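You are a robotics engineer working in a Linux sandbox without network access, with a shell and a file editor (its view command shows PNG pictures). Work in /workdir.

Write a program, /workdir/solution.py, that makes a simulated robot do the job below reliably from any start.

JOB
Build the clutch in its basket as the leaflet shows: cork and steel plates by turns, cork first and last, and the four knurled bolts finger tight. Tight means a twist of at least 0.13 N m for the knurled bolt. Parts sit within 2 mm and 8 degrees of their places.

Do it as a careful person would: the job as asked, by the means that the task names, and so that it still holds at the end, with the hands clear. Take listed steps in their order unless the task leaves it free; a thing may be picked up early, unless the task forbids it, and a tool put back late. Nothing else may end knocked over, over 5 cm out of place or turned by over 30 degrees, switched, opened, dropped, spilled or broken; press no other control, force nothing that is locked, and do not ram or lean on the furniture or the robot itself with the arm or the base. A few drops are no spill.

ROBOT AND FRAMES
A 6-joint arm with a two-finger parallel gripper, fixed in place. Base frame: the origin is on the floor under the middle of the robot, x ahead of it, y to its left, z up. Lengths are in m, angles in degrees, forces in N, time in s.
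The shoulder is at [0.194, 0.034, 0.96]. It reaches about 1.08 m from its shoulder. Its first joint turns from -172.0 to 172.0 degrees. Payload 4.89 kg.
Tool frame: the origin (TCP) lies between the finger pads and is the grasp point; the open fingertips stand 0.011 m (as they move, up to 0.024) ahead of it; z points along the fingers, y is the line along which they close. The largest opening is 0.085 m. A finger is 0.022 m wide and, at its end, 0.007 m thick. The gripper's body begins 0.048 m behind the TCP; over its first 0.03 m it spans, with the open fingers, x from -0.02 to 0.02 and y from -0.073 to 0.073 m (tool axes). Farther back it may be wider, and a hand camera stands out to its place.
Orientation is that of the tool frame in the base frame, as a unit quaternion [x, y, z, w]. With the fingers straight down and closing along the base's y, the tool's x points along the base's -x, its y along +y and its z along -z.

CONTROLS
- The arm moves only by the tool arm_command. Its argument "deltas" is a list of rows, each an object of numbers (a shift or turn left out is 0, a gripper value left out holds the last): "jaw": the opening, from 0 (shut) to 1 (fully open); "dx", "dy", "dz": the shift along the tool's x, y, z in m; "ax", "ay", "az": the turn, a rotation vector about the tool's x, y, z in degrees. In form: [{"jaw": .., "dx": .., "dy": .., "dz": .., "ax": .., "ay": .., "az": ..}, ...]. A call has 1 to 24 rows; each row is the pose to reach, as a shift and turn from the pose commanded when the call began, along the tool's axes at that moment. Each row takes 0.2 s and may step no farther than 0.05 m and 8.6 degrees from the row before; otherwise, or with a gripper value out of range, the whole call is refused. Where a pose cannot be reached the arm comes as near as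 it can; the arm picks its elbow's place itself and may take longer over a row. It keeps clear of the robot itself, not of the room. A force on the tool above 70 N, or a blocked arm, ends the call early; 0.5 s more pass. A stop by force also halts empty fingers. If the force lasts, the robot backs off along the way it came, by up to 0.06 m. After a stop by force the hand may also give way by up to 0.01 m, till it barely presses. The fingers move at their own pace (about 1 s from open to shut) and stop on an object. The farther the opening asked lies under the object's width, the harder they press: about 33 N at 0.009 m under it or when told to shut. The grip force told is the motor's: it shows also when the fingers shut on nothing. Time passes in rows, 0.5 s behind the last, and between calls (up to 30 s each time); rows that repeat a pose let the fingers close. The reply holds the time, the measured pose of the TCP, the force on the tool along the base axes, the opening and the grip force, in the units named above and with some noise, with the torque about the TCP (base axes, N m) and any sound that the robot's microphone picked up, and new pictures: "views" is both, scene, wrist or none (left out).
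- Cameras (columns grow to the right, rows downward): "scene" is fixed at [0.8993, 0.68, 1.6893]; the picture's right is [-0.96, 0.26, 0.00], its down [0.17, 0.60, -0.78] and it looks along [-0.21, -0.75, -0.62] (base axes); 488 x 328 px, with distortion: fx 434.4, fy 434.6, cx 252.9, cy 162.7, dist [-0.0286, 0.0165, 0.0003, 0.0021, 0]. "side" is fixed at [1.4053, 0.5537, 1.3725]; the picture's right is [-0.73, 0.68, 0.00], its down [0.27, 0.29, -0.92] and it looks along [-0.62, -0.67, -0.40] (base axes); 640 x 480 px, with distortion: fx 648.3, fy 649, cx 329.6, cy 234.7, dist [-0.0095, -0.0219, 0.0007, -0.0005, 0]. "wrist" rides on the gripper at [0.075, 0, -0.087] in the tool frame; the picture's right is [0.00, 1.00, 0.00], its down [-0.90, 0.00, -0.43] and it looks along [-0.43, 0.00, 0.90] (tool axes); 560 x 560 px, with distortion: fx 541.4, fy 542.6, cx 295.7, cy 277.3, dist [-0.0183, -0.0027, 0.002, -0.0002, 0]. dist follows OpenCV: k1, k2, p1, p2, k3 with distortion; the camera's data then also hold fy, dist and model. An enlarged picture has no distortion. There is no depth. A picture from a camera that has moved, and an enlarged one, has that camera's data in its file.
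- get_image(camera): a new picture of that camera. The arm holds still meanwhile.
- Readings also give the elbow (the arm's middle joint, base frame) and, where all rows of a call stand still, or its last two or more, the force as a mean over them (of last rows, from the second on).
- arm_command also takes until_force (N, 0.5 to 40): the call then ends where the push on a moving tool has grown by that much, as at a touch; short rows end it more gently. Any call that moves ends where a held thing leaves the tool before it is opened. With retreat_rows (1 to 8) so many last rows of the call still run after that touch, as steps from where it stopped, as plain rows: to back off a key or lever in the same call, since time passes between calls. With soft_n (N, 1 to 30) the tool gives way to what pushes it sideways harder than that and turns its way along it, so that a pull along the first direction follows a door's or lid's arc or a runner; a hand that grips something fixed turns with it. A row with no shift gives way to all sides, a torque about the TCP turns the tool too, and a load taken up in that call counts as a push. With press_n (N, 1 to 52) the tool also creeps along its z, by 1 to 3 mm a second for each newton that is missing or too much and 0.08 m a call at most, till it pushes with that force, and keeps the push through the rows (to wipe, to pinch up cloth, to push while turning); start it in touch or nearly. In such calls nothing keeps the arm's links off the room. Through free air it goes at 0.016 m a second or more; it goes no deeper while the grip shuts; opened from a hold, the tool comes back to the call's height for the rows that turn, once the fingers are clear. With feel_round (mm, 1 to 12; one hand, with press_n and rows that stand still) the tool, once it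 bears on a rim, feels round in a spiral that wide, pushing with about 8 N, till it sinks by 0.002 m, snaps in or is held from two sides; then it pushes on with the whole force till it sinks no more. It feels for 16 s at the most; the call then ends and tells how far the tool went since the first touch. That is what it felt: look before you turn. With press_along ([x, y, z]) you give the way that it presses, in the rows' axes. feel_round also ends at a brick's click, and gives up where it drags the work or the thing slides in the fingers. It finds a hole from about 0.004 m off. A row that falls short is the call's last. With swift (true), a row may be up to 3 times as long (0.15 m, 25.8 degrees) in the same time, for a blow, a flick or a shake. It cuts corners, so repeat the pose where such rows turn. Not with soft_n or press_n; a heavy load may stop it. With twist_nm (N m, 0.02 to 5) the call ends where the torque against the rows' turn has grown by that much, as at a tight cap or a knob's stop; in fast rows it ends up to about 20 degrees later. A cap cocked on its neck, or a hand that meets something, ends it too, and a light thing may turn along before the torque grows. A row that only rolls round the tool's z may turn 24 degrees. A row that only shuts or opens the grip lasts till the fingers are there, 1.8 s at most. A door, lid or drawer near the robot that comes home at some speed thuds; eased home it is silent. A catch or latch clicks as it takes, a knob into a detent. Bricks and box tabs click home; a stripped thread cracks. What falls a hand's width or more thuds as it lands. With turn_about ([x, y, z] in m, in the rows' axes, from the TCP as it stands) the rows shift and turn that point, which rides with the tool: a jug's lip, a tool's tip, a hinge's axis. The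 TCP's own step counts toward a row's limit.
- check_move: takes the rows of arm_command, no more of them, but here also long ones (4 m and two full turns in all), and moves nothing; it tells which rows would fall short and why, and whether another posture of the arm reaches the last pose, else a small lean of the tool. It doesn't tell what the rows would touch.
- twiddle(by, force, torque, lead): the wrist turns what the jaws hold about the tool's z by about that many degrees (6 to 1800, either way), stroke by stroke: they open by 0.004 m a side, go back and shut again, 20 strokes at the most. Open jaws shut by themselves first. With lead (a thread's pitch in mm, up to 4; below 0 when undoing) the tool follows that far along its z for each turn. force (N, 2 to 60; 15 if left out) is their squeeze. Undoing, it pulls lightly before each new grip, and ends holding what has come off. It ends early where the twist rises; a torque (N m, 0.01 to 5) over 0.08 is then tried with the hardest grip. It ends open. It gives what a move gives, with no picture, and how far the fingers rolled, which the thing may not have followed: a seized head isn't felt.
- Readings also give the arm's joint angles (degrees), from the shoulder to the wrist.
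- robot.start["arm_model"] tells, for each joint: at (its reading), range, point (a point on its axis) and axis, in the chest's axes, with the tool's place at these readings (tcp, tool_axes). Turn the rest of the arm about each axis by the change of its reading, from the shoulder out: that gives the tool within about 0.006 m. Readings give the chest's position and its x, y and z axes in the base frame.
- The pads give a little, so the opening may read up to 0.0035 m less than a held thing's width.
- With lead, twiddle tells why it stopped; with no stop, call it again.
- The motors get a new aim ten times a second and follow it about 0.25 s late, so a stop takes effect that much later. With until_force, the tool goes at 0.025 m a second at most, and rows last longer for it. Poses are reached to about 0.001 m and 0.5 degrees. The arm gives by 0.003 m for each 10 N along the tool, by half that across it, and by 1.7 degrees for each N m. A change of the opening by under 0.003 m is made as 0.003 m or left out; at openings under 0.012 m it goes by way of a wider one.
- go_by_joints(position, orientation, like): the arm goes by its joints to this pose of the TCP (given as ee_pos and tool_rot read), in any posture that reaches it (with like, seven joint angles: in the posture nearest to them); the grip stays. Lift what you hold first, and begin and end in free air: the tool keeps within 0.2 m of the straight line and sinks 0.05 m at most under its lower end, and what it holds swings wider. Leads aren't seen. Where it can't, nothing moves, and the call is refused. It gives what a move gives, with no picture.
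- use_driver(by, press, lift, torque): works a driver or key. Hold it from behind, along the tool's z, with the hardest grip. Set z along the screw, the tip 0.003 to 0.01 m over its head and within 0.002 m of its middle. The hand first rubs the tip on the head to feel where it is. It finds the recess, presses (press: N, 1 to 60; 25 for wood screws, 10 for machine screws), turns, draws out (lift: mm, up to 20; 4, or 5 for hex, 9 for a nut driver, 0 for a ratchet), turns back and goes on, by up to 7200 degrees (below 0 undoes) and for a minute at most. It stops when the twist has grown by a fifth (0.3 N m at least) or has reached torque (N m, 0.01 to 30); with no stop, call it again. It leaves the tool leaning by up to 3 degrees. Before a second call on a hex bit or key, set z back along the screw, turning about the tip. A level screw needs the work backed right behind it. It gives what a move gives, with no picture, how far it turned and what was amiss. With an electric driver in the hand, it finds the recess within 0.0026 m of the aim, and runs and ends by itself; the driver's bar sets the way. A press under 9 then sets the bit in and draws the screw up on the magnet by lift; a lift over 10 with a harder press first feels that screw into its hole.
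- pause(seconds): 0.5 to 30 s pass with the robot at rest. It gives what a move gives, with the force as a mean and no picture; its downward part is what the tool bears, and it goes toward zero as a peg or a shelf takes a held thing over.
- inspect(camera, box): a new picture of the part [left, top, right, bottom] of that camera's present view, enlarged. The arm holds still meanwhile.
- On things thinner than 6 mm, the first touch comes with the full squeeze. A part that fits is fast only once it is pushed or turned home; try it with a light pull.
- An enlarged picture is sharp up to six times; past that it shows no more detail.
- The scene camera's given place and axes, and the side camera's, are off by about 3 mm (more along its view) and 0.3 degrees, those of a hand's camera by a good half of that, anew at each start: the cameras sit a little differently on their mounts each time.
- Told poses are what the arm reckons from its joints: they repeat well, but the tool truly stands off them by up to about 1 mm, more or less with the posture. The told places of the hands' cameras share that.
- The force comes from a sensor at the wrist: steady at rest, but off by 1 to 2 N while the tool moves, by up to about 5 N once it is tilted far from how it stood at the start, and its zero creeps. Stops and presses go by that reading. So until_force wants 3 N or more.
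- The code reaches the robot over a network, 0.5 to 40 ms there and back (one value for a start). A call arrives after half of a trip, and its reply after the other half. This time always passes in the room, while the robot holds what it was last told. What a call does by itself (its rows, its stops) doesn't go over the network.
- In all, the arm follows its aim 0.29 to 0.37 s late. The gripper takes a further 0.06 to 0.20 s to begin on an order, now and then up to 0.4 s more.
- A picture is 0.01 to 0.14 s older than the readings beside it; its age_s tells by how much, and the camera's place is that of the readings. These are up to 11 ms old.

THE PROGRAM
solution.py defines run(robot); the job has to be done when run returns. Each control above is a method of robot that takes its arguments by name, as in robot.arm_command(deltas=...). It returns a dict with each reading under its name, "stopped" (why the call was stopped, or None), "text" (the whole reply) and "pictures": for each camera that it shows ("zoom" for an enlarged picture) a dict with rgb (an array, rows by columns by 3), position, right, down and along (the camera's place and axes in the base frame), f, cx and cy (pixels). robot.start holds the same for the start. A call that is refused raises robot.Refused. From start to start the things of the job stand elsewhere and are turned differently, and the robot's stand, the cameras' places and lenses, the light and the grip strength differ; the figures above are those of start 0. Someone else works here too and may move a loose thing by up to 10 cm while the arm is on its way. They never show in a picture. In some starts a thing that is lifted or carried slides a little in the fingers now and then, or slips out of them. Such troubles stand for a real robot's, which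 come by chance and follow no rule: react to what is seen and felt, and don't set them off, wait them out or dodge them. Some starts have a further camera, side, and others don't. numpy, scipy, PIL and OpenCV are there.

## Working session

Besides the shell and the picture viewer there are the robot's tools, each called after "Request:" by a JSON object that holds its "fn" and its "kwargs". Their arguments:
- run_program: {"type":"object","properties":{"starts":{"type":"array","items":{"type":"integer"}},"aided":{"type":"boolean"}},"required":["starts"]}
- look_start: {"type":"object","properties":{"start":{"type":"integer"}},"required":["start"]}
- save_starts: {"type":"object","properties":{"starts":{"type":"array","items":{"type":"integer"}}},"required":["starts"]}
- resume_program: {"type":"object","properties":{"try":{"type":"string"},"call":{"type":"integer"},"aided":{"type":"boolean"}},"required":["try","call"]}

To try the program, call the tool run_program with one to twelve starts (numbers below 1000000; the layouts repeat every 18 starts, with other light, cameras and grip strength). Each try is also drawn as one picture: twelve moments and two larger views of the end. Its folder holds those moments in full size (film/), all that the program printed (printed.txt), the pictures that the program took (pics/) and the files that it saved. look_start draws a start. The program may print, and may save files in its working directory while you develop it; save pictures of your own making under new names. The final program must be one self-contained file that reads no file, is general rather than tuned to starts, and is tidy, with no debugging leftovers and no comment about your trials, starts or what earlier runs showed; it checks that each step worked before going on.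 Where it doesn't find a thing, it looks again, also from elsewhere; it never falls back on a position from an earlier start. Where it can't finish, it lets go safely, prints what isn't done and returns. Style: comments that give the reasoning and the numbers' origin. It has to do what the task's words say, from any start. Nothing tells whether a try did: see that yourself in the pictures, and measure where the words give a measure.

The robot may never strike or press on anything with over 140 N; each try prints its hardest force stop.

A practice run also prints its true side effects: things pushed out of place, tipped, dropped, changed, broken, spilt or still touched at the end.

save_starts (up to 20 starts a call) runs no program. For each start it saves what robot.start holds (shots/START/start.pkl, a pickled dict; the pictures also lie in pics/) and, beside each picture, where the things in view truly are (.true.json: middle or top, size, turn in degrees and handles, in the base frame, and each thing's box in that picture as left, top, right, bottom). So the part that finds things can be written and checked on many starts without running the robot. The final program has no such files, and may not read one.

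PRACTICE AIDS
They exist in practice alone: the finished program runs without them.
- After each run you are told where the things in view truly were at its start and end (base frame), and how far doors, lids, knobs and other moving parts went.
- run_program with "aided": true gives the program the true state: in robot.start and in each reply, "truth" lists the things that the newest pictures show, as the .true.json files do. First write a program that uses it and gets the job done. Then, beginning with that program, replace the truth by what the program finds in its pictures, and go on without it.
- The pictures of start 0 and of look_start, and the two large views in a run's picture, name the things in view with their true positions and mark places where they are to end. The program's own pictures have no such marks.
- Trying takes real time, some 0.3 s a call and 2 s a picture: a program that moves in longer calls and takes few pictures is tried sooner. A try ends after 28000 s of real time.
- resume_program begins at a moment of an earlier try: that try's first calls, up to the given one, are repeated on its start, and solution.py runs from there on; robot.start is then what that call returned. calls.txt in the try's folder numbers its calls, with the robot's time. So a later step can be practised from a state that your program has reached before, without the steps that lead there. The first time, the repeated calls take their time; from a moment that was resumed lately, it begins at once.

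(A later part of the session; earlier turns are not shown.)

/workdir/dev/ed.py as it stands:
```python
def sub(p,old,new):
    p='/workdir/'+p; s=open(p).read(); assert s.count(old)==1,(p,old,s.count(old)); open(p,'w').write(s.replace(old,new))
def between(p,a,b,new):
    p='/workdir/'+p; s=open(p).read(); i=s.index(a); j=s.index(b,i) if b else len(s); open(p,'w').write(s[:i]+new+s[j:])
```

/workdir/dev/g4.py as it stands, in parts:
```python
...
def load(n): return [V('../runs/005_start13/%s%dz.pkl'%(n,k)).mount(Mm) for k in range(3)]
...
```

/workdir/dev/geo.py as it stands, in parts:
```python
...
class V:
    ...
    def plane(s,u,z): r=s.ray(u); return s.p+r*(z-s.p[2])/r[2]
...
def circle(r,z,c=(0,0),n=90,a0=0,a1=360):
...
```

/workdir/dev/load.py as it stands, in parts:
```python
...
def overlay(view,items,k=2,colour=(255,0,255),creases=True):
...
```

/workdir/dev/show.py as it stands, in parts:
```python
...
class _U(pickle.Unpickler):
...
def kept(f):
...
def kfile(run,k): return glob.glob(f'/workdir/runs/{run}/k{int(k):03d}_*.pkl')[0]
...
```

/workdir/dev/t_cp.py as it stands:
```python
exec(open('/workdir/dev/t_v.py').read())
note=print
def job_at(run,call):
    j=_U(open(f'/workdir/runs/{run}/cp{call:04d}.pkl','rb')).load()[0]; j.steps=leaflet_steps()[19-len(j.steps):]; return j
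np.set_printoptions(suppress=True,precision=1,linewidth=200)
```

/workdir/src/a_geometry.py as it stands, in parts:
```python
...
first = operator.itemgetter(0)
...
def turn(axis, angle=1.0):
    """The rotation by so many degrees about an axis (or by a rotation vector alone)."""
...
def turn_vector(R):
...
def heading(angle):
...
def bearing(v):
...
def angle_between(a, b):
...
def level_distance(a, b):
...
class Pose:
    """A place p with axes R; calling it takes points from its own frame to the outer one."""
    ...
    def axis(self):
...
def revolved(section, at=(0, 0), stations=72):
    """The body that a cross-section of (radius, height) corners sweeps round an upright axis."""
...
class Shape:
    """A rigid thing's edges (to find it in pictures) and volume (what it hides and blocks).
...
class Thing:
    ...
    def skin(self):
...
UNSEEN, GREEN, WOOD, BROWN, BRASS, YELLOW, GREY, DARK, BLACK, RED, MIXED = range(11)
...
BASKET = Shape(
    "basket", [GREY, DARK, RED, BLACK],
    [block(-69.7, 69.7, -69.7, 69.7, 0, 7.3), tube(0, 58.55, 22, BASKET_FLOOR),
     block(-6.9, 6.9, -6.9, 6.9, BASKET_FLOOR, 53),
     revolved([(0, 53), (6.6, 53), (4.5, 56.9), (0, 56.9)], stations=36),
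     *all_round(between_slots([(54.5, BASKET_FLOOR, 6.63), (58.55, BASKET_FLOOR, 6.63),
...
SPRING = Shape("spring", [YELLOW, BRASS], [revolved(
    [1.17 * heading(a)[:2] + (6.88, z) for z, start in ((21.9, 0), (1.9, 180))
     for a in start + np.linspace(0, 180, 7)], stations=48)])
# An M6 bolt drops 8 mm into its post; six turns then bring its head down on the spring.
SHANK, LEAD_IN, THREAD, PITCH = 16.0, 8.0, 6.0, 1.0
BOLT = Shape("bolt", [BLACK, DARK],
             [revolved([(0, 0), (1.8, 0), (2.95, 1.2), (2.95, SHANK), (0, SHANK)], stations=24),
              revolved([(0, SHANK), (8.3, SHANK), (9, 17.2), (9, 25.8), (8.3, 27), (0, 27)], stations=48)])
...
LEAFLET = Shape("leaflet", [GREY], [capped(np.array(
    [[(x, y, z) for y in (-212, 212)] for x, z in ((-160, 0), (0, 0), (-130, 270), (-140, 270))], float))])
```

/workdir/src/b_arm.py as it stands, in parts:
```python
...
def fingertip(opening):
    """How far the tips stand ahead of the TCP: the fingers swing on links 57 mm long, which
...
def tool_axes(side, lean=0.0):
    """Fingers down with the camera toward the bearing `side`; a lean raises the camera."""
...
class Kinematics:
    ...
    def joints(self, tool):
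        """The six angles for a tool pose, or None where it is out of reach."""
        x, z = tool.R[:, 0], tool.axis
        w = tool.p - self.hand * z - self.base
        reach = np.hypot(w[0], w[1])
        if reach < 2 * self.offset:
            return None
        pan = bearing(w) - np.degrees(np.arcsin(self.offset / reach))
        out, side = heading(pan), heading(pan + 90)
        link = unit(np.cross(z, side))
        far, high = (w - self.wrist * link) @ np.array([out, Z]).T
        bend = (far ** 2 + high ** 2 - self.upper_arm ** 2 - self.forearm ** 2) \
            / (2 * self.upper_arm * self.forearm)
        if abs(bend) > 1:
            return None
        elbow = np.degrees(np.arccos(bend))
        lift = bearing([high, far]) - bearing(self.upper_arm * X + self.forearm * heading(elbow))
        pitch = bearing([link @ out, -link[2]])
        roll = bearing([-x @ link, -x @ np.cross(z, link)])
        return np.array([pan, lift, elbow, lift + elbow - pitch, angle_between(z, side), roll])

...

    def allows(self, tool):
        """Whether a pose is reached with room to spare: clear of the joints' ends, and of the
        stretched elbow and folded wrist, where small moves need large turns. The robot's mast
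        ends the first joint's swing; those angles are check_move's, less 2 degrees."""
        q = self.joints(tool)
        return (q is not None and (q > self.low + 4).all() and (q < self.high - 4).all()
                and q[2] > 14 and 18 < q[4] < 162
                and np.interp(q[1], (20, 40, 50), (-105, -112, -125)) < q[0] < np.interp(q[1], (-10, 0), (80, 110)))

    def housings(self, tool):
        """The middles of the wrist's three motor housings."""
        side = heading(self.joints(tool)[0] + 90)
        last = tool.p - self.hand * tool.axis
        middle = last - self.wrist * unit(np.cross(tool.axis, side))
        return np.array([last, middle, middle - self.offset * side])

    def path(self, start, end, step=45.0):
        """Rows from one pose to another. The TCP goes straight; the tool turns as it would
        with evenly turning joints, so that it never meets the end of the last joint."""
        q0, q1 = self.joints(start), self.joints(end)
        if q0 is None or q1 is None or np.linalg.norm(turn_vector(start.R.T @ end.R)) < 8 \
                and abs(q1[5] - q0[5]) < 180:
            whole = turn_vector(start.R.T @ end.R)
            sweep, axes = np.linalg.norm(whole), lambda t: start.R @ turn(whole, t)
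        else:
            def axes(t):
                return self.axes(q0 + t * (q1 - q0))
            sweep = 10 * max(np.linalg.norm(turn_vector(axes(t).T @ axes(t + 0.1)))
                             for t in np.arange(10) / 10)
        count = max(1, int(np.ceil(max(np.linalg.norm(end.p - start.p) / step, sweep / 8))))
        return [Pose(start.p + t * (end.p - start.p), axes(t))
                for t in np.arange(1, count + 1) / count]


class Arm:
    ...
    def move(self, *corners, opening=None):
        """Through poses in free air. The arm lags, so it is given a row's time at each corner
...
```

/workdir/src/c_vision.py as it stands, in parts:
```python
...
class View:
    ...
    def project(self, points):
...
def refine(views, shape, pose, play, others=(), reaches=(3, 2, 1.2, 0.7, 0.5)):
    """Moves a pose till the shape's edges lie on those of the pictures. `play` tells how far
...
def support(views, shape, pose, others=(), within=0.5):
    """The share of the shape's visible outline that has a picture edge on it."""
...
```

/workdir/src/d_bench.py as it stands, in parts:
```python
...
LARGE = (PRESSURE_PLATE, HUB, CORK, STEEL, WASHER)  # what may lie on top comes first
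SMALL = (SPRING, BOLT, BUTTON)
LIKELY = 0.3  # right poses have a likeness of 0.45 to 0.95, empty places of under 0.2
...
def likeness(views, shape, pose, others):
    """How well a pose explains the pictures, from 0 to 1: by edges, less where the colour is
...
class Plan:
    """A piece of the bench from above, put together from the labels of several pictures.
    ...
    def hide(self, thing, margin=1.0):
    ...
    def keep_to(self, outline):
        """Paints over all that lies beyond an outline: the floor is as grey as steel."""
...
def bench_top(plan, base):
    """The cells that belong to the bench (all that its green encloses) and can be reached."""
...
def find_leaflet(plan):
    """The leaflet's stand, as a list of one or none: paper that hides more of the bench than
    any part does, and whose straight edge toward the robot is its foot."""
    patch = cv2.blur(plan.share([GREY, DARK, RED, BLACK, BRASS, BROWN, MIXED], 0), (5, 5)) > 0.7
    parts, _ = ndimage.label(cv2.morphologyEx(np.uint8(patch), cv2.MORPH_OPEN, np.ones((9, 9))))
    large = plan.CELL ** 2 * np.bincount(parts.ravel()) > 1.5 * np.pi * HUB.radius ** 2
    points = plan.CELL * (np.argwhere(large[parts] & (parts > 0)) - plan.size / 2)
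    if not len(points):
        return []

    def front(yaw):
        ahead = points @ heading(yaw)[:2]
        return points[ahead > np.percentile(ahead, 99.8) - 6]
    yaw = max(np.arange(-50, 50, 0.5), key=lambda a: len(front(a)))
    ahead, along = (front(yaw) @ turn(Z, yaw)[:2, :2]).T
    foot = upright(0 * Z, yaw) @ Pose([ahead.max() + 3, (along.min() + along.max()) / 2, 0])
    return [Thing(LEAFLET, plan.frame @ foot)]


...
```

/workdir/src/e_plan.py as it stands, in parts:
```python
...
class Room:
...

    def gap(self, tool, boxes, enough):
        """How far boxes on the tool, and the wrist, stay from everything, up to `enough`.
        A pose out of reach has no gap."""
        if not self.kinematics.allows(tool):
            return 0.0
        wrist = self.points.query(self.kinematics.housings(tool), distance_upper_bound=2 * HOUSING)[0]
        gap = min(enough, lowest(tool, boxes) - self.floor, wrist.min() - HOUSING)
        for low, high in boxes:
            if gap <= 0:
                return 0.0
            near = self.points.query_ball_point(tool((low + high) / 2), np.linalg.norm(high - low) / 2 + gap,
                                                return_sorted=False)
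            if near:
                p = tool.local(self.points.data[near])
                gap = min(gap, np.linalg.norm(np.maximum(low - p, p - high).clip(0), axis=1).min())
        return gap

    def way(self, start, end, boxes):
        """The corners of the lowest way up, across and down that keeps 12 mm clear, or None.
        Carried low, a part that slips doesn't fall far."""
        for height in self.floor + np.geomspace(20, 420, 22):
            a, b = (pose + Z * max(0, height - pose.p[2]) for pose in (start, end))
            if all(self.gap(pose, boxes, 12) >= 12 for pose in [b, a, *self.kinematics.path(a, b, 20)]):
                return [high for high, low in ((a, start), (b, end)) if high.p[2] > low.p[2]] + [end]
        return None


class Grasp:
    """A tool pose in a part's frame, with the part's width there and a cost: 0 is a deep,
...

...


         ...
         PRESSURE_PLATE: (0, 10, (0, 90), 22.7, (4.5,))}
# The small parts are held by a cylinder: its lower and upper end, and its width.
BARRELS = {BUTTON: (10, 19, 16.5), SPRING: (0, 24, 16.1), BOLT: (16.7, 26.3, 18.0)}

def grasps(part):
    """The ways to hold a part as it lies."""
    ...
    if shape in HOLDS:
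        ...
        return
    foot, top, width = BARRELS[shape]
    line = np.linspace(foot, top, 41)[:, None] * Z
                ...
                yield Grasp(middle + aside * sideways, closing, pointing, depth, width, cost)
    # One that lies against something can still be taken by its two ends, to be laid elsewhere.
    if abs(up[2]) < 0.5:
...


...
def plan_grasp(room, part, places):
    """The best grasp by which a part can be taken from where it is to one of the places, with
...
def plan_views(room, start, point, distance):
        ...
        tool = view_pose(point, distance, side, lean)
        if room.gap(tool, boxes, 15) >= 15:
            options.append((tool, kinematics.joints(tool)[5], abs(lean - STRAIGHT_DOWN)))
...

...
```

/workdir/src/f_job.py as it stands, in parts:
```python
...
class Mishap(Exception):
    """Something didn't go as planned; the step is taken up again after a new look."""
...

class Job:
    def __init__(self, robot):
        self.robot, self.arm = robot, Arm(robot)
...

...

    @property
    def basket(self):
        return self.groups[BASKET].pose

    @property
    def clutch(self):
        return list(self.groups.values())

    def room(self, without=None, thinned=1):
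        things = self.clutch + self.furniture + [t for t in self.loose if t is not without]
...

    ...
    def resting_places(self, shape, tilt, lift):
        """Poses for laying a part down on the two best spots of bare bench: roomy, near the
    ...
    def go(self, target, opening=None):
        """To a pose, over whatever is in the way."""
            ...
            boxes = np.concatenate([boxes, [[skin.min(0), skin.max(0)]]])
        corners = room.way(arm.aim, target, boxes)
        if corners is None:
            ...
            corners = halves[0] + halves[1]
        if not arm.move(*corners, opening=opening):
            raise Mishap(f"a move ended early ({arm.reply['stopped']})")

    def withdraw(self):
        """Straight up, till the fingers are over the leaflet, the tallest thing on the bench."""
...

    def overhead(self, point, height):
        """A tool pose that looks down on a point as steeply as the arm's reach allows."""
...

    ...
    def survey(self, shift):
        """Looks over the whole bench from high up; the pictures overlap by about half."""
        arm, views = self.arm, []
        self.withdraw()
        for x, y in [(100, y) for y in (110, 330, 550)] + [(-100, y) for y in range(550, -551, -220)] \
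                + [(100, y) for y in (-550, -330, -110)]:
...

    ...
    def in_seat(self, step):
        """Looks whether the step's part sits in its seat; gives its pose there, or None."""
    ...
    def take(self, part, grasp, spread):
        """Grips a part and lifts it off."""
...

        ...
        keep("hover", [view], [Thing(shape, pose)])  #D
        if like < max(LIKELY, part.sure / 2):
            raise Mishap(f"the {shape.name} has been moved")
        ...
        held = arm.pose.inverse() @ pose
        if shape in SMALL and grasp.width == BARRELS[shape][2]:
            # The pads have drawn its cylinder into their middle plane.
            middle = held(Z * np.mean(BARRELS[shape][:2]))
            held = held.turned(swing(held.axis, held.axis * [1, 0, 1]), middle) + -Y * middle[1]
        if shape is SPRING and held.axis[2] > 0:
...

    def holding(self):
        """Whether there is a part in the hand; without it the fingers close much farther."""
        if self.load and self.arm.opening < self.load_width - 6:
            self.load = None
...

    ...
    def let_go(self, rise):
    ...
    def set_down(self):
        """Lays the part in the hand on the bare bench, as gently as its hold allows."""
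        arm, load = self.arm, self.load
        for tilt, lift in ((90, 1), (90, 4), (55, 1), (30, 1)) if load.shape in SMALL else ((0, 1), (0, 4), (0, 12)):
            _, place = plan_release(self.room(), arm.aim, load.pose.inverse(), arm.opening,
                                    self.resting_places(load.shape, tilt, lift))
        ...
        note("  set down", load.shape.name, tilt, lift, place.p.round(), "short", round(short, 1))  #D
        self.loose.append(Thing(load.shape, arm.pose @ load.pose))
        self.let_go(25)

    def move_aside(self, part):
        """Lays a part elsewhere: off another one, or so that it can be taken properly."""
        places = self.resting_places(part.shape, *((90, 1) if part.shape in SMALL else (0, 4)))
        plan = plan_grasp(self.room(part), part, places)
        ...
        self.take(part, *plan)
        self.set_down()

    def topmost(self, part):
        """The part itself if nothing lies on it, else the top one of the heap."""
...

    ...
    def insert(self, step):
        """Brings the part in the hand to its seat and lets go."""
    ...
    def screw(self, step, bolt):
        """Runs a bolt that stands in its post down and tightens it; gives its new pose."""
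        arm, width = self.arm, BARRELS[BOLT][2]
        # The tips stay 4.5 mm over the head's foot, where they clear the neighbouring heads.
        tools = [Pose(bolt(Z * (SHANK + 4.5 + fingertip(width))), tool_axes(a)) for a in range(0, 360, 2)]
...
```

View /workdir/pics/m1.png

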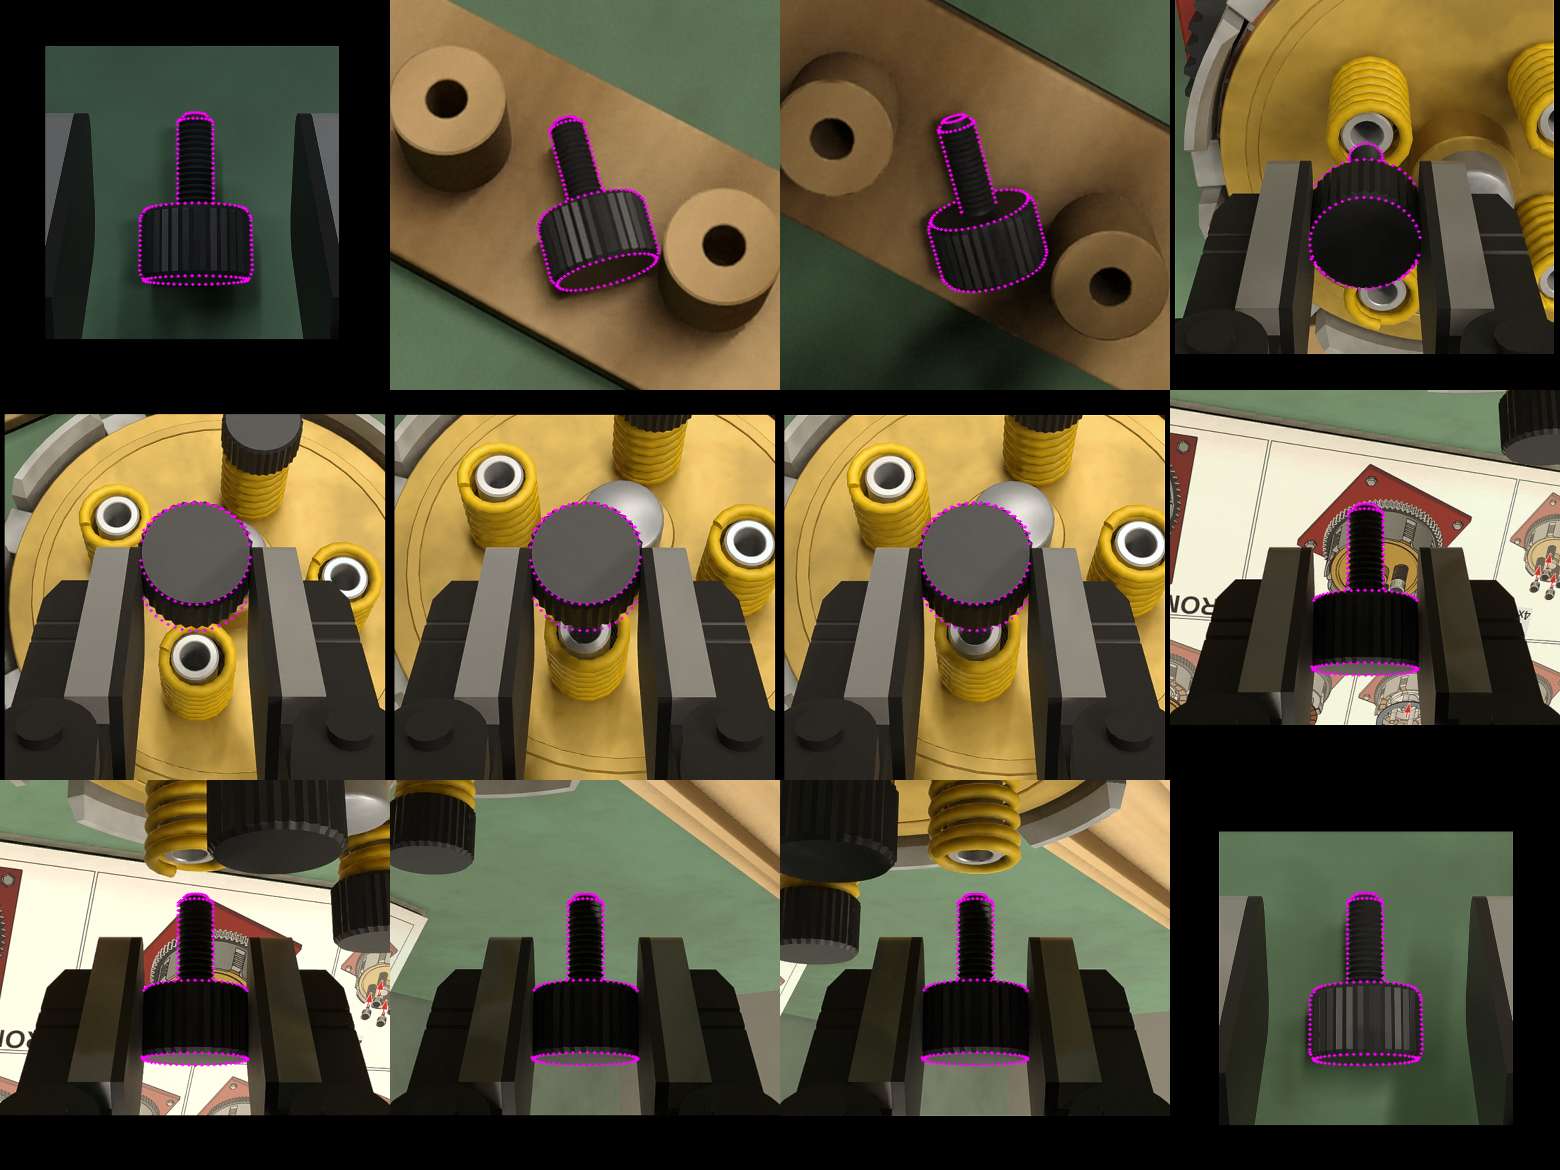

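```bash
cd /workdir && cat > /tmp/a.py <<'E'
exec(open('/workdir/dev/t_v.py').read())
ims=[]
for run,k,p in (('027_start17',65,(700,-650,740)),('027_start10',60,(650,-820,740))):
    vs,ts=kept(kfile(run,k)); print(kfile(run,k)[-14:],len(vs),[ (t.shape.name,t.pose.p.round(),round(t.pose.yaw)) for t in ts if t.shape.name in('leaflet','thrust button')])
    vs=sorted(vs,key=lambda v:np.linalg.norm(v.project(np.array(p,float))-280))[:3]
    for v in vs:
        im=overlay(v,[(t.shape,t.pose) for t in ts],k=1); c=v.project(np.array(p,float)); cv2.circle(im,tuple(map(int,c)),6,(0,0,255),1); ims.append(im)
cv2.imwrite('pics/m1.png',np.vstack([np.hstack(ims[:3]),np.hstack(ims[3:])]))
E
python3 /tmp/a.py
```

```text
065_survey.pkl 12 [('leaflet', array([ 856., -442.,  740.]), 121), ('thrust button', array([ 750., -718.,  746.]), -49)]
060_survey.pkl 12 [('leaflet', array([ 790., -621.,  740.]), 140), ('thrust button', array([ 647., -806.,  751.]), -54)]
```

View /workdir/pics/m1.png

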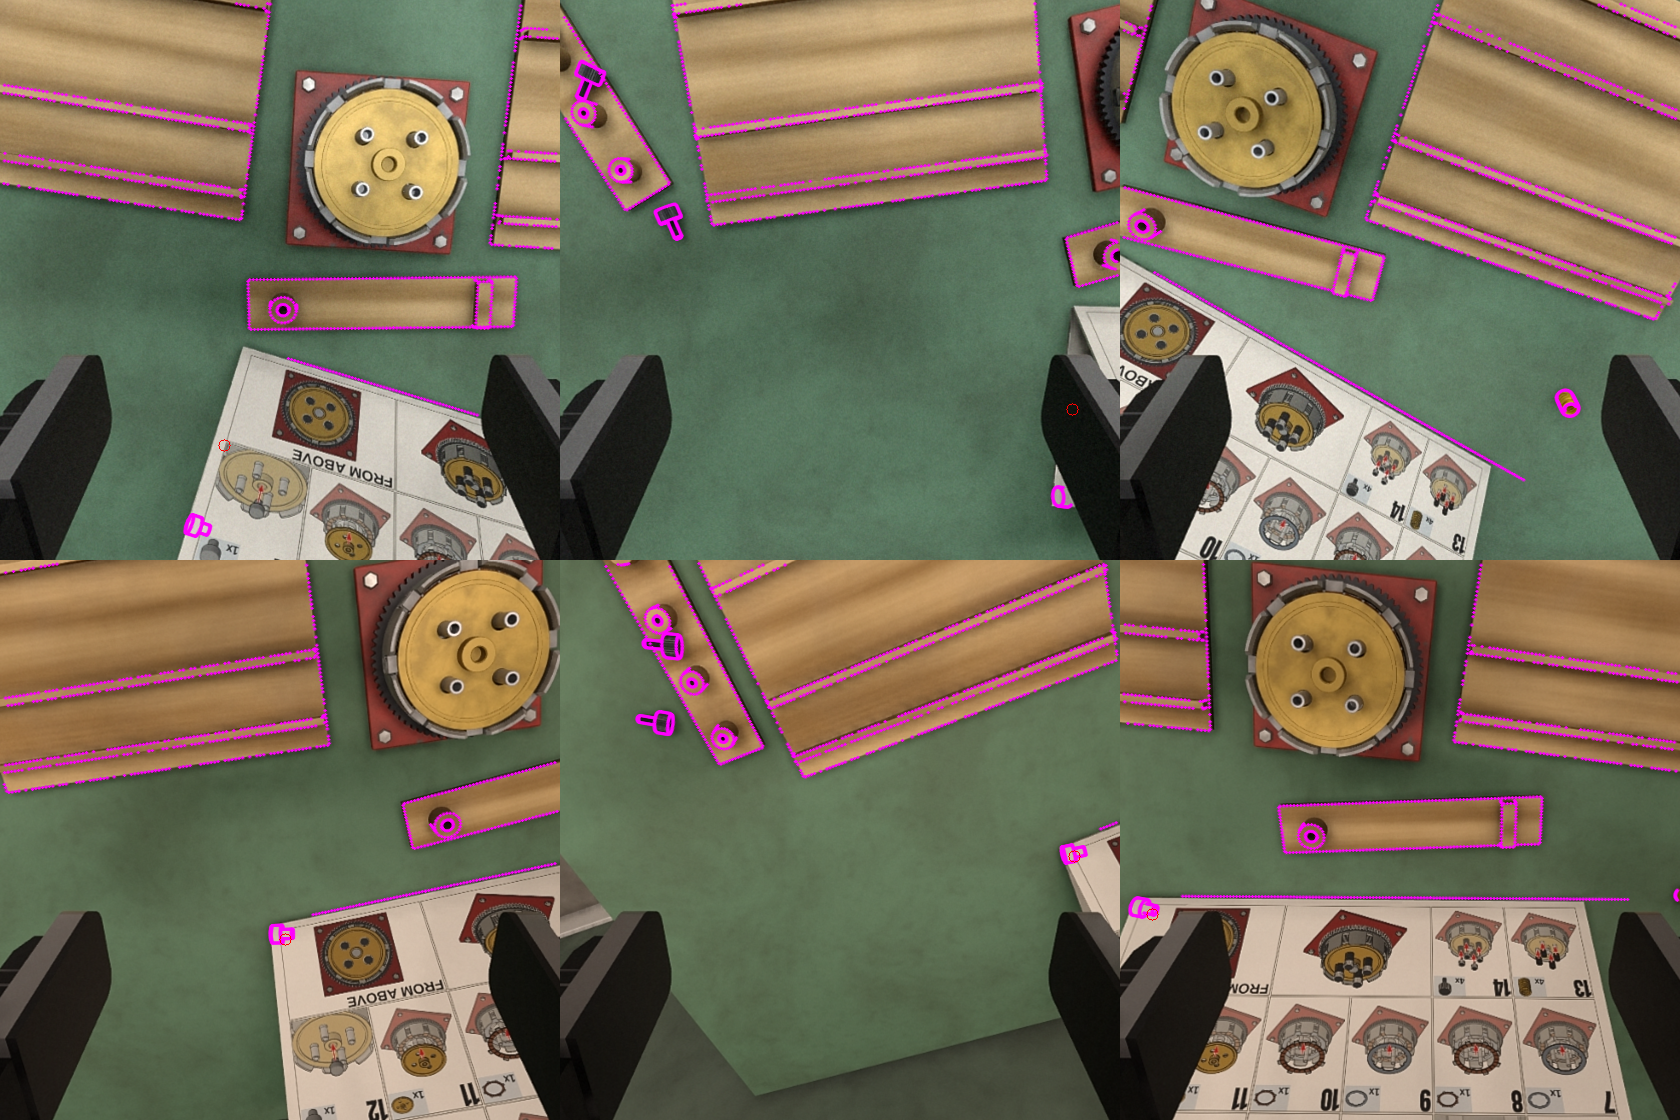

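```bash
cd /workdir && sed -n '118,123p;247,252p' runs/027_start17/calls.txt | cut -c1-150; grep -n -A16 "held thing left" runs/027_start6/log.txt | cut -c1-150 | head -24; grep -B8 "STOPPED arm_command stopped in row 11" runs/027_start6/log.txt | cut -c1-150
```

```text
118 187.4 s arm_command
119 189.0 s arm_command
120 190.3 s arm_command
121 191.5 s arm_command
122 193.4 s arm_command
123 196.4 s arm_command
247 370.9 s arm_command
248 372.6 s arm_command
249 373.9 s arm_command
250 376.2 s arm_command
251 378.1 s arm_command
252 379.9 s arm_command
202:[ 403  1121]   STOPPED arm_command stopped in row 11: the held thing left the tool; the commanded pose is now the measured one
203:[ 403  1121]   SHORT [ 42.08981624 112.79216491 -18.20377405] [-57.67718727  38.12162895  79.82152181 117.94584112  89.90172791 -54.19555939] stop
204:[ 403  1121] MISHAP a move ended early (stopped in row 11: the held thing left the tool; the commanded pose is now the measured one) k 76
205-[ 408  1129]   seat 0.24 [-1.53  0.57  3.51] [ 0.2  2.4 -0. ]
206-[ 433  1168]    spring [ 652. -302.  740.] 0.84 [ 652. -302.  756.] 0.61
207-[ 433  1168]    spring [682. -72. 741.] 0.47 [683. -72. 751.] 0.94
208-[ 433  1169]    bolt [ 249. -869.  740.] 0.98 [ 244. -866.  748.] 0.83
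209-[ 433  1170]    bolt [ 153. -819.  740.] 0.96 [ 153. -819.  765.] 0.95
210-[ 433  1171]    bolt [  94. -816.  740.] 0.95 [  95. -822.  749.] 0.86
211-[ 433  1171]    bolt [ 102. -652.  741.] 0.94 [  96. -650.  764.] 0.75
212-[ 433  1171] survey 12 furniture 6 missing {}
213-[ 437  1183]   study spring 0.61 [ 652.3 -302.5  756. ] [-0.  -0.1 -0.3] tilt 86.2
214-[ 437  1183]    grasp cost 43.4 of 2160
215-[ 440  1191]   hover 0.61 [-1.01 -0.63  0.03] lean 41 spread 4.5
216-[ 443  1199]   gripped 16.0 of 16.1 short 0.0 [0.5, 1.6, 0.0] 27.8
217-[ 447  1215]   load 0.56 moved [ 0.01 -0.01  0.  ] [0. 0. 0.]
218-[ 447  1215]   aim [-0.58  0.27 38.25] [ 0.   0.1 -0.1]
219-[ 449  1218]   load 0.6 moved [ 0.04 -0.01  0.02] [0. 0. 0.]
220-[ 449  1218]   aim [ 0.42 -0.11 27.75] [ 0.   0.1 -0.2]
[ 384  1057]   aim [-0.48  0.47 27.89] [-0.   0.  -0.2]
[ 386  1076]   end 1.1 drop 5 True [0.0, 0.6, -0.1]
[ 392  1090]   seat 0.89 [-0.86  0.15  0.53] [ 0.6  0.3 -0. ]
[ 392  1090] == step 13 spring k74 clock 608
[ 396  1100]   study spring 0.95 [741.6 -18.5 751.3] [-0.7 -1.3 -3.7] tilt 0.2
[ 396  1100]    grasp cost 0.8 of 6360
[ 398  1105]   hover 0.91 [-0.09  0.01  0.01] lean 0 spread 4.5
[ 401  1114]   gripped 16.4 of 16.1 short 0.0 [0.1, 0.9, 0.7] 27.9
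[ 403  1121]   STOPPED arm_command stopped in row 11: the held thing left the tool; the commanded pose is now the measured one
```

```bash
cd /workdir && python3 - <<'E'
import sys; sys.path.insert(0,'dev')
from ed import *
between('src/a_geometry.py','BUTTON = Shape(','# A coil of round','''STEM = 11.0
BUTTON = Shape("thrust button", [GREY, DARK, BLACK],
               [revolved([(0, 0), (3.6, 0), (4.6, 1), (4.6, STEM), (0, STEM)], stations=36),
                revolved([(0, STEM), (8.5, STEM), (8.5, 18.2), (8.2, 18.9), (7.5, 19.2), (0, 21.2)], stations=48)])
''')
E
cat > /tmp/a.py <<'E'
exec(open('/workdir/dev/t_v.py').read())
np.set_printoptions(suppress=True,precision=2,linewidth=200)
for run in sorted(glob.glob('runs/027_*')):
    for f in sorted(glob.glob(run+'/k*.pkl')):
        if 'survey' in f: continue
        d=_U(open(f,'rb')).load()
        if d['things'][0].shape is not BUTTON: continue
        vs,ts=kept(f); t=ts[0]
        if 'seat' in f and len(vs)==2 and support(vs,BUTTON,t.pose)<0.3: continue
        play=(2,2,4,4) if len(vs)==2 else (1,0.5,1,1)
        p=refine(vs,BUTTON,t.pose,play,(),(1.5,1,0.7,0.5))
        print(f[9:-4].ljust(24),round(support(vs,BUTTON,p),2),round(likeness(vs,BUTTON,p,()),2),p.p-t.pose.p,round(p.p[2],1),round(angle_between(p.axis,Z)))
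E
python3 /tmp/a.py | awk 'NR%1==0' | pr -2 -t -w 150
```

```text
start1/k052_seat	 0.5 0.1 [ 0.17	 0.43 -0.3 ] 799.9 2		   start14/k070_aim	    0.56 0.56 [-0.21  0.64 -0.63] 817.5 0
start1/k054_seat	 0.41 0.08 [-0.4  -0.56	 0.14] 801.0 3		   start14/k071_seat	    0.94 0.94 [ 0.03 -0.04  0.14] 802.7 0
start1/k056_study	 0.55 0.55 [-0.19  0.06	 0.08] 743.1 68		   start16/k054_study	    0.56 0.56 [-0.39  0.13  0.01] 747.2 1
start1/k057_hover	 0.54 0.54 [-0.17 -0.37 -0.09] 742.9 71		   start16/k055_hover	    0.48 0.48 [-0.09 -0.    0.09] 747.3 0
start1/k058_study	 0.6 0.6 [-0.	-0.37 -1.39] 747.7 91		   start16/k056_load	    0.68 0.68 [-0.04 -0.12  0.16] 836.5 0
start1/k059_hover	 0.53 0.53 [-0.11  0.14 -0.05] 749.0 96		   start16/k057_seat	    0.52 0.1 [ 1.22 -0.73 -0.02] 798.1 4
start1/k060_study	 0.59 0.59 [-0.05 -0.34 -1.43] 747.8 91		   start16/k059_study	    0.49 0.49 [0.39 0.44 2.06] 747.9 91
start1/k061_hover	 0.53 0.53 [-0.1   0.23 -0.04] 749.2 96		   start16/k060_hover	    0.36 0.36 [0.02 0.31 0.13] 746.0 87
start1/k062_study	 0.55 0.55 [-0.98 -0.46 -1.29] 747.1 88		   start16/k061_seat	    0.53 0.11 [ 0.2  -0.49 -0.25] 799.5 1
start1/k063_hover	 0.5 0.5 [ 0.14	 0.18 -0.3 ] 748.1 85		   start16/k063_study	    0.48 0.48 [0.2  0.58 1.68] 747.8 91
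start1/k064_seat	 0.55 0.11 [-0.12  0.48 -0.64] 799.4 0		   start16/k064_hover	    0.31 0.31 [-0.08  0.15  0.05] 746.2 87
start1/k066_study	 0.57 0.57 [-0.24  0.06	 0.96] 748.4 91		   start16/k065_study	    0.44 0.44 [ 0.81  0.37 -0.5 ] 747.4 91
start1/k067_hover	 0.55 0.55 [-0.36 -0.33	 0.2 ] 747.6 89		   start16/k066_hover	    0.66 0.66 [0.48 0.24 0.04] 748.0 92
start1/k068_study	 0.53 0.53 [ 0.16 -0.36	 1.27] 747.5 90		   start16/k067_aim	    0.67 0.67 [ 0.04 -0.59 -0.03] 836.7 5
start1/k069_hover	 0.34 0.34 [ 0.16 -0.42	 0.15] 746.4 87		   start16/k068_aim	    0.66 0.66 [ 0.12 -0.57  0.04] 818.2 0
start1/k070_seat	 0.52 0.1 [ 0.04  0.26 -0.15] 799.9 0		   start16/k069_aim	    0.66 0.66 [ 0.06 -0.64  0.04] 817.5 0
start1/k072_study	 0.64 0.64 [0.08 0.09 0.48] 747.8 91		   start16/k070_aim	    0.67 0.67 [ 0.07 -0.61  0.04] 818.0 0
start1/k073_hover	 0.56 0.56 [-0.17  0.27	 0.2 ] 747.6 91		   start16/k071_aim	    0.67 0.67 [ 0.04 -0.64  0.04] 818.1 0
start1/k074_study	 0.59 0.59 [-0.26 -0.25	 1.35] 747.4 90		   start16/k072_aim	    0.67 0.67 [ 0.04 -0.64  0.04] 818.0 0
start1/k075_hover	 0.55 0.55 [-0.26 -0.53	 0.28] 746.3 87		   start16/k073_aim	    0.67 0.67 [ 0.03 -0.59  0.05] 818.1 1
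start1/k076_study	 0.59 0.59 [-0.23 -0.33	 1.42] 748.0 91		   start16/k074_seat	    0.4 0.08 [ 1.02 -0.43 -0.42] 801.9 3
start1/k077_hover	 0.59 0.59 [-0.39 -0.36	 0.05] 746.6 87		   start16/k076_study	    0.51 0.51 [-0.21 -0.15  0.09] 746.9 90
start1/k078_aim		 0.44 0.44 [ 0.01 -0.21	 0.13] 833.4 3		   start16/k077_hover	    0.6 0.6 [0.03 0.13 0.19] 747.0 90
start1/k079_aim		 0.41 0.41 [ 0.12 -0.19	 0.23] 818.7 1		   start16/k078_study	    0.5 0.5 [0.25 0.29 1.48] 747.0 90
start1/k080_aim		 0.43 0.43 [ 0.07 -0.21	 0.21] 818.4 1		   start16/k079_hover	    0.57 0.57 [0.2  0.47 0.03] 745.6 88
start1/k081_aim		 0.43 0.43 [ 0.08 -0.25	 0.22] 818.1 1		   start16/k080_aim	    0.57 0.57 [ 0.24  1.41 -0.48] 833.6 7
start1/k082_aim		 0.4 0.4 [ 0.07 -0.22  0.2 ] 817.8 1		   start16/k081_aim	    0.55 0.55 [ 0.26  0.97 -0.58] 817.3 0
start1/k083_aim		 0.39 0.39 [ 0.09 -0.19	 0.19] 818.1 1		   start16/k082_aim	    0.55 0.55 [0.33 0.21 0.2 ] 817.7 1
start1/k084_aim		 0.42 0.42 [ 0.04 -0.25	 0.19] 817.7 1		   start16/k083_aim	    0.39 0.39 [ 0.29  0.33 -0.31] 817.1 1
start10/k055_study	 0.7 0.7 [-0.15	 0.    0.11] 739.7 1		   start16/k084_aim	    0.55 0.55 [ 0.27  1.1  -0.62] 817.6 0
start10/k056_hover	 0.55 0.55 [ 0.15  0.14 -0.04] 739.5 0		   start16/k085_aim	    0.55 0.55 [ 0.28  0.72 -0.5 ] 816.7 1
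start10/k057_aim	 0.74 0.74 [ 0.14 -0.19	 0.02] 836.5 0		   start16/k086_aim	    0.54 0.54 [ 0.26  0.93 -0.58] 817.4 0
start10/k058_load	 0.79 0.79 [ 0.09 -0.14	 0.05] 819.1 0		   start17/k060_study	    0.82 0.82 [0.17 0.04 0.1 ] 760.1 180
start10/k059_seat	 0.55 0.11 [ 0.09  0.05 -0.61] 799.5 1		   start17/k061_seat	    0.49 0.1 [0.07 0.08 0.1 ] 800.7 1
start10/k061_study	 0.33 0.33 [-0.43 -0.16 -0.72] 742.5 23		   start17/k063_study	    0.77 0.77 [ 0.11 -0.17  0.23] 760.1 180
start10/k062_hover	 0.08 0.08 [0.17 0.15 0.01] 743.2 22		   start17/k064_seat	    0.54 0.11 [-0.2   0.57 -0.28] 801.2 2
start14/k055_study	 0.8 0.8 [-0.17	 0.23  0.08] 747.0 1		   start17/k066_lost	    0.07 0.03 [-0.55 -0.51 -0.7 ] 745.3 78
start14/k056_hover	 0.67 0.67 [-0.15  0.06	 0.15] 747.1 0		   start2/k052_study	    0.83 0.83 [ 0.16 -0.06 -0.16] 759.3 180
start14/k057_aim	 0.75 0.75 [-0.19  0.23	 0.02] 836.7 0		   start2/k053_seat	    0.51 0.1 [ 0.27 -0.39 -0.69] 798.3 1
start14/k058_load	 0.69 0.69 [-0.16  0.21 -0.  ] 818.3 0		   start2/k055_study	    0.75 0.75 [0.21 0.09 0.07] 759.6 180
start14/k059_seat	 0.6 0.12 [-0.39  0.53	0.03] 800.9 1		   start5/k055_study	    0.7 0.7 [-0.16  0.12  0.07] 747.2 1
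start14/k061_study	 0.57 0.57 [ 0.23  0.45 -0.76] 748.3 92		   start5/k056_hover	    0.79 0.79 [-0.09  0.13  0.21] 747.4 0
start14/k062_hover	 0.64 0.64 [-0.1   0.1	-0.05] 749.0 97		   start5/k057_aim	    0.71 0.71 [-0.01  0.03  0.11] 836.8 0
start14/k063_study	 0.59 0.59 [-0.	   0.25	 0.66] 747.2 88		   start5/k058_aim	    0.7 0.7 [-0.04  0.06  0.08] 818.1 0
start14/k064_hover	 0.57 0.57 [ 0.05 -0.15	 0.04] 746.5 87		   start5/k059_seat	    0.88 0.88 [0.01 0.05 0.17] 802.1 0
start14/k065_aim	 0.59 0.59 [-0.04  0.68 -0.55] 834.6 8		   start6/k060_study	    0.57 0.57 [-0.24  0.14  0.13] 739.6 1
start14/k066_aim	 0.57 0.57 [-0.07  0.56 -0.61] 817.6 0		   start6/k061_hover	    0.76 0.76 [-0.07  0.04  0.14] 739.6 0
start14/k067_aim	 0.59 0.59 [-0.11  0.45	 0.04] 817.9 1		   start6/k062_aim	    0.76 0.76 [-0.12  0.27 -0.08] 836.6 0
start14/k068_aim	 0.55 0.55 [-0.14  0.49 -0.56] 817.4 0		   start6/k063_aim	    0.74 0.74 [-0.12  0.25 -0.07] 818.6 0
start14/k069_aim	 0.61 0.61 [-0.17  0.55 -0.01] 818.1 1		   start6/k064_seat	    0.86 0.86 [0.03 0.24 0.27] 803.1 1
```

```bash
cd /workdir && python3 - <<'E'
import sys; sys.path.insert(0,'dev')
from ed import *
# kinematics
sub('src/b_arm.py','''        """The six angles for a tool pose, or None where it is out of reach."""''','''        """The six angles for a tool pose. Beyond its reach, the arm points there stretched."""''')
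sub('src/b_arm.py','''        reach = np.hypot(w[0], w[1])
        if reach < 2 * self.offset:
            return None
        pan = bearing(w) - np.degrees(np.arcsin(self.offset / reach))
''','''        pan = bearing(w) - np.degrees(np.arcsin(min(1, self.offset / np.hypot(w[0], w[1]))))
''')
sub('src/b_arm.py','''        if abs(bend) > 1:
            return None
        elbow = np.degrees(np.arccos(bend))''','''        elbow = np.degrees(np.arccos(np.clip(bend, -1, 1)))''')
between('src/b_arm.py','    def allows(self, tool):','    def housings(','''    def allows(self, tool, spare=4):
        """Whether a pose is reached with so many degrees to spare: clear of the joints' ends,
        and of the stretched elbow and folded wrist, where small moves need large turns. The
        robot's mast ends the first joint's swing; those angles are 2 degrees past check_move's."""
        q = self.joints(tool)
        low = np.maximum(self.low, [np.interp(q[1], (20, 40, 50), (-109, -116, -129)), -180, 10, -180, 14, -180])
        high = np.minimum(self.high, [np.interp(q[1], (-10, 0), (84, 114)), 180, 180, 360, 166, 180])
        return (min((q - low).min(), (high - q).min()) > spare
                and level_distance(tool.p - self.hand * tool.axis, self.base) > 2 * self.offset)

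''')
sub('src/b_arm.py','''        if q0 is None or q1 is None or np.linalg.norm(turn_vector(start.R.T @ end.R)) < 8 \\
                and abs(q1[5] - q0[5]) < 180:
            whole = turn_vector(start.R.T @ end.R)
''','''        whole = turn_vector(start.R.T @ end.R)
        if np.linalg.norm(whole) < 8 and abs(q1[5] - q0[5]) < 180:
''')
# room
sub('src/e_plan.py','''    def gap(self, tool, boxes, enough):''','''    def gap(self, tool, boxes, enough, spare=4):''')
sub('src/e_plan.py','''        if not self.kinematics.allows(tool):
            return 0.0''','''        if not self.kinematics.allows(tool, spare):
            return 0.0''')
between('src/e_plan.py','    def way(self, start, end, boxes):','class Grasp:','''    def arch(self, start, end, boxes, aside=0 * Z):
        """The corners of the lowest way up, across and down that keeps 12 mm clear, or None.
        Carried low, a part that slips doesn't fall far. After its first 50 mm, the rise may
        slant `aside`."""
        for height in self.floor + np.geomspace(20, 420, 22):
            a, b = (pose + Z * max(0, height - pose.p[2]) for pose in (start, end))
            across = [start + Z * min(a.p[2] - start.p[2], 50), a + aside, b] if aside.any() else [a, b]
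            poses = itertools.chain(across, *(self.kinematics.path(*pair, 20) for pair in itertools.pairwise(across)))
            if all(self.gap(pose, boxes, 12, 2.5) >= 12 for pose in poses):
                corners = [start, *across, end]
                return [pose for pose, after in itertools.pairwise(corners) if (pose.p != after.p).any()
                        or (pose.R != after.R).any()] + [end]
        return None

    def way(self, start, end, boxes, home):
        """The corners of a clear way, or None. At the edge of its reach the arm can't go
        straight up or straight across; then the way leads through `home`."""
        def to_home(pose):
            asides = [far * heading(a) for far in (0, 70, 160) for a in range(0, 360, 45 if far else 360)]
            return next(filter(None, (self.arch(pose, home, boxes, aside) for aside in asides)), None)

        corners = self.arch(start, end, boxes)
        if corners is None:
            out, back = to_home(start), to_home(end)
            corners = out and back and out + back[-2::-1]
        return corners and corners[1:]


''')
between('src/e_plan.py','# The small parts are held by a cylinder','def grasps(part):','''# The small parts are held by a cylinder: its lower and upper end, and its width. The thin ones
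# serve for taking a part out of a tight spot.
BARRELS = {BUTTON: [(STEM, 18.5, 17.0), (1, STEM, 9.2)],
           SPRING: [(0, 24, 16.1)],
           BOLT: [(16.7, 26.3, HEAD), (1.2, SHANK, 5.9)]}


''')
between('src/e_plan.py','    foot, top, width = BARRELS[shape]','    # One that lies against something','''    for foot, top, width in BARRELS[shape]:
        line = np.linspace(foot, top, 41)[:, None] * Z
        middle = line.mean(0)
        for a, slant in itertools.product(bearing(up) + np.arange(0, 360, 15), range(-180, 180, 9)):
            closing = heading(a)
            pointing = turn(closing, slant) @ -Z
            if abs(closing @ up) > 0.55 or angle_between(pointing, -up) > 58:
                continue
            axes = np.array([pointing, np.cross(closing, pointing)]).T
            deep, wide = ((line - middle) @ axes).T
            wider = (shape.skin[shape.skin @ closing > width / 2 + 0.5] - middle) @ axes
            for depth, aside in itertools.product((7, 5.5, 4, 2.5, 1, -0.5, -2, -4), (0, -2.5, 2.5, -5, 5, -8, 8)):
                # The pads touch the cylinder along a line; the more of it, the firmer the hold.
                held = (top - foot) * np.mean((deep < depth - 0.5) & (abs(wide - aside) < 10))
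                if held > 3 and not ((wider[:, 0] < depth + 1) & (abs(wider[:, 1] - aside) < 12)).any():
                    cost = 2 * max(0, 9 - held) + 0.2 * abs(aside) + 15 * abs(closing @ up) + 8 * (len(wider) > 0)
                    yield Grasp(middle + aside * axes[:, 1], closing, pointing, depth, width, cost)
''')
sub('src/a_geometry.py','SHANK, LEAD_IN, THREAD, PITCH = 16.0, 8.0, 6.0, 1.0','HEAD, SHANK, LEAD_IN, THREAD, PITCH = 18.0, 16.0, 8.0, 6.0, 1.0')
sub('src/e_plan.py','''        if room.gap(tool, boxes, 15) >= 15:''','''        if room.gap(tool, boxes, 15, 6) >= 15:''')
# job
between('src/f_job.py','        corners = room.way(arm.aim, target, boxes)','        if not arm.move(*corners','''        corners = room.way(arm.aim, target, boxes, self.home)
        if corners is None:
            raise Mishap("no clear way")
''')
between('src/f_job.py','    def withdraw(self):','    def overhead(','')
sub('src/f_job.py','''    def room(self, without''','''    @property
    def home(self):
        """Over the basket, and higher than the leaflet, the tallest thing on the bench."""
        return Pose(self.basket.p + Z * (LEAFLET.height + 35), tool_axes(self.basket.yaw))

    def room(self, without''')
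sub('src/f_job.py','''        arm, views = self.arm, []
        self.withdraw()
''','''        arm, views = self.arm, []
        self.go(self.home)
''')
sub('src/f_job.py','''            self.set_down()
        self.withdraw()
        pose = self.in_seat(step)''','''            self.set_down()
        pose = self.in_seat(step)''')
sub('src/f_job.py','''                self.let_go(25)
        self.withdraw()''','''                self.let_go(25)
        self.go(self.home)''')
sub('src/f_job.py','''        if like < max(LIKELY, part.sure / 2):''','''        if like < max(0.2, 0.45 * part.sure):''')
sub('src/f_job.py','''        if shape in SMALL and grasp.width == BARRELS[shape][2]:
            # The pads have drawn its cylinder into their middle plane.
            middle = held(Z * np.mean(BARRELS[shape][:2]))
''','''        if shape in SMALL and abs(held.axis[1]) < 0.5:
            # The pads have drawn its cylinder into their middle plane.
            middle = held(Z * grasp.tool(Z * (fingertip(grasp.width) - 4))[2])
''')
sub('src/f_job.py','''self.arm.opening < self.load_width - 6:''','''self.arm.opening < max(self.load_width - 6, self.load_width / 2):''')
sub('src/f_job.py','''        for tilt, lift in ((90, 1), (90, 4), (55, 1), (30, 1)) if load.shape in SMALL else ((0, 1), (0, 4), (0, 12)):
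''','''        for tilt, lift in layings(load.shape):
''')
sub('src/f_job.py','''        self.loose.append(Thing(load.shape, arm.pose @ load.pose))''','''        self.loose.append(Thing(load.shape, arm.pose @ load.pose, np.inf))''')
between('src/f_job.py','        places = self.resting_places(part.shape, *((90, 1)','    def topmost(','''        for tilt, lift in layings(part.shape):
            plan = plan_grasp(self.room(part), part, self.resting_places(part.shape, tilt, lift))
            if plan:
                self.take(part, *plan)
                return self.set_down()
        raise Mishap(f"no way to take the {part.shape.name}")

''')
sub('src/f_job.py','''class Job:
''','''def layings(shape):
    """The ways to lay a part down as (tilt, height of its fall), the best first. A bolt can't
    stand on its tip. Tilted by 110 degrees, a part that stood on its head rolls on its side."""
    if shape in LARGE:
        return (0, 1), (0, 4), (0, 12)
    lying = (90, 1), (90, 4), (110, 2), (90, 8), (55, 1), (30, 1)
    return lying if shape is BOLT else ((0, 1), *lying)


class Job:
''')
sub('src/f_job.py','''        arm, width = self.arm, BARRELS[BOLT][2]
''','''        arm, width = self.arm, HEAD
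''')
sub('src/d_bench.py','''    parts, _ = ndimage.label(cv2.morphologyEx(np.uint8(patch), cv2.MORPH_OPEN, np.ones((9, 9))))''',
'''    patch = np.uint8(ndimage.binary_fill_holes(patch))
    parts, _ = ndimage.label(cv2.morphologyEx(patch, cv2.MORPH_OPEN, np.ones((9, 9))))''')
E
cat > dev/t_leaf.py <<'E'
exec(open('/workdir/dev/t_cp.py').read())
note=lambda *a:0
ims=[]
for run in sorted(glob.glob('runs/%s_*'%sys.argv[1])):
    j=_U(open(sorted(glob.glob(run+'/cp*.pkl'))[0],'rb')).load()[0]
    for f in sorted(glob.glob(run+'/k*survey.pkl')):
        vs,ts=kept(f); old=[t for t in ts if t.shape is LEAFLET][0]
        plan = Plan(vs, j.basket @ Pose(-70 * X), 760, 1560); top=bench_top(plan,j.arm.kinematics.base); plan.keep_to(top); plan.hide(j.groups[BASKET])
        new,=find_leaflet(plan)
        print(f[9:-11],old.pose.p[:2],round(old.pose.yaw,1),'|',new.pose.p[:2],round(new.pose.yaw,1), round(support(vs,LEAFLET,new.pose,within=2),2))
E
python3 dev/t_leaf.py 027
```

```text
start1/k001 [ 737.3 -692.3] 135.9 | [ 737.3 -692.3] 135.9 0.43
start1/k053 [ 737.4 -692.6] 136.0 | [ 737.3 -692.3] 135.9 0.47
start1/k055 [ 737.  -693.6] 136.0 | [ 736.7 -693.1] 135.9 0.49
start1/k065 [ 737.5 -693.1] 135.9 | [ 736.8 -693.2] 135.9 0.4
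start1/k071 [ 737.  -692.7] 135.9 | [ 736.7 -693.1] 135.9 0.41
start10/k001 [ 762.1 -654.2] 140.0 | [ 419.  -655.7] 137.5 0.3
start10/k060 [ 789.8 -621.4] 139.9 | [ 762.  -654.1] 140.0 0.79
start14/k001 [ 667.9 -557.2] 135.6 | [ 667.9 -557.2] 135.6 0.8
start14/k060 [ 668.6 -556.4] 135.6 | [ 668.5 -556.4] 135.6 0.88
start14/k093 [ 668.5 -556.3] 135.6 | [ 668.6 -556.5] 135.6 0.91
start14/k101 [ 668.  -557.2] 135.6 | [ 667.9 -557.2] 135.6 0.93
start14/k103 [ 667.2 -557.8] 135.6 | [ 667.8 -557.1] 135.6 0.72
start14/k105 [ 667.8 -556.8] 135.6 | [ 667.7 -557. ] 135.6 0.78
start14/k107 [ 667.7 -556.9] 135.6 | [ 667.7 -557. ] 135.6 0.9
start16/k001 [ 808.5 -622.1] 126.9 | [ 808.5 -622.1] 126.9 0.64
start16/k058 [ 809.5 -621.9] 126.9 | [ 808.6 -622. ] 126.9 0.53
start16/k062 [ 809.8 -621.7] 126.9 | [ 809.5 -621.4] 126.9 0.32
start16/k075 [ 809.6 -621.8] 126.9 | [ 809.3 -621.5] 126.9 0.24
start17/k001 [ 821.4 -462.6] 121.0 | [ 821.9 -462.8] 120.5 0.75
start17/k020 [ 821.4 -463.2] 120.6 | [ 819.9 -464. ] 121.0 0.65
start17/k044 [ 820.9 -463.5] 120.9 | [ 820.1 -463.9] 121.0 0.64
start17/k062 [ 819.9 -464.1] 120.9 | [ 819.9 -464. ] 121.0 0.66
start17/k065 [ 856.3 -442.3] 121.0 | [ 821.4 -462.6] 121.0 0.66
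start2/k001 [ 613.  -739.3] 148.5 | [ 613.  -739.3] 148.5 0.24
start2/k054 [ 613.6 -739.3] 148.5 | [ 613.4 -739.2] 148.5 0.37
start5/k001 [ 627.  -670.5] 134.2 | [ 627.  -670.5] 134.2 0.78
start5/k078 [ 627.8 -669.6] 134.2 | [ 627.7 -669.9] 134.7 0.84
start6/k001 [ 750.5 -645.2] 128.5 | [ 750.5 -645.2] 128.5 0.29
start6/k053 [ 749.7 -646.1] 128.5 | [ 748.9 -646.4] 128.5 0.38
start6/k078 [ 749.6 -646.1] 128.5 | [ 749.  -646.6] 128.5 0.46
```

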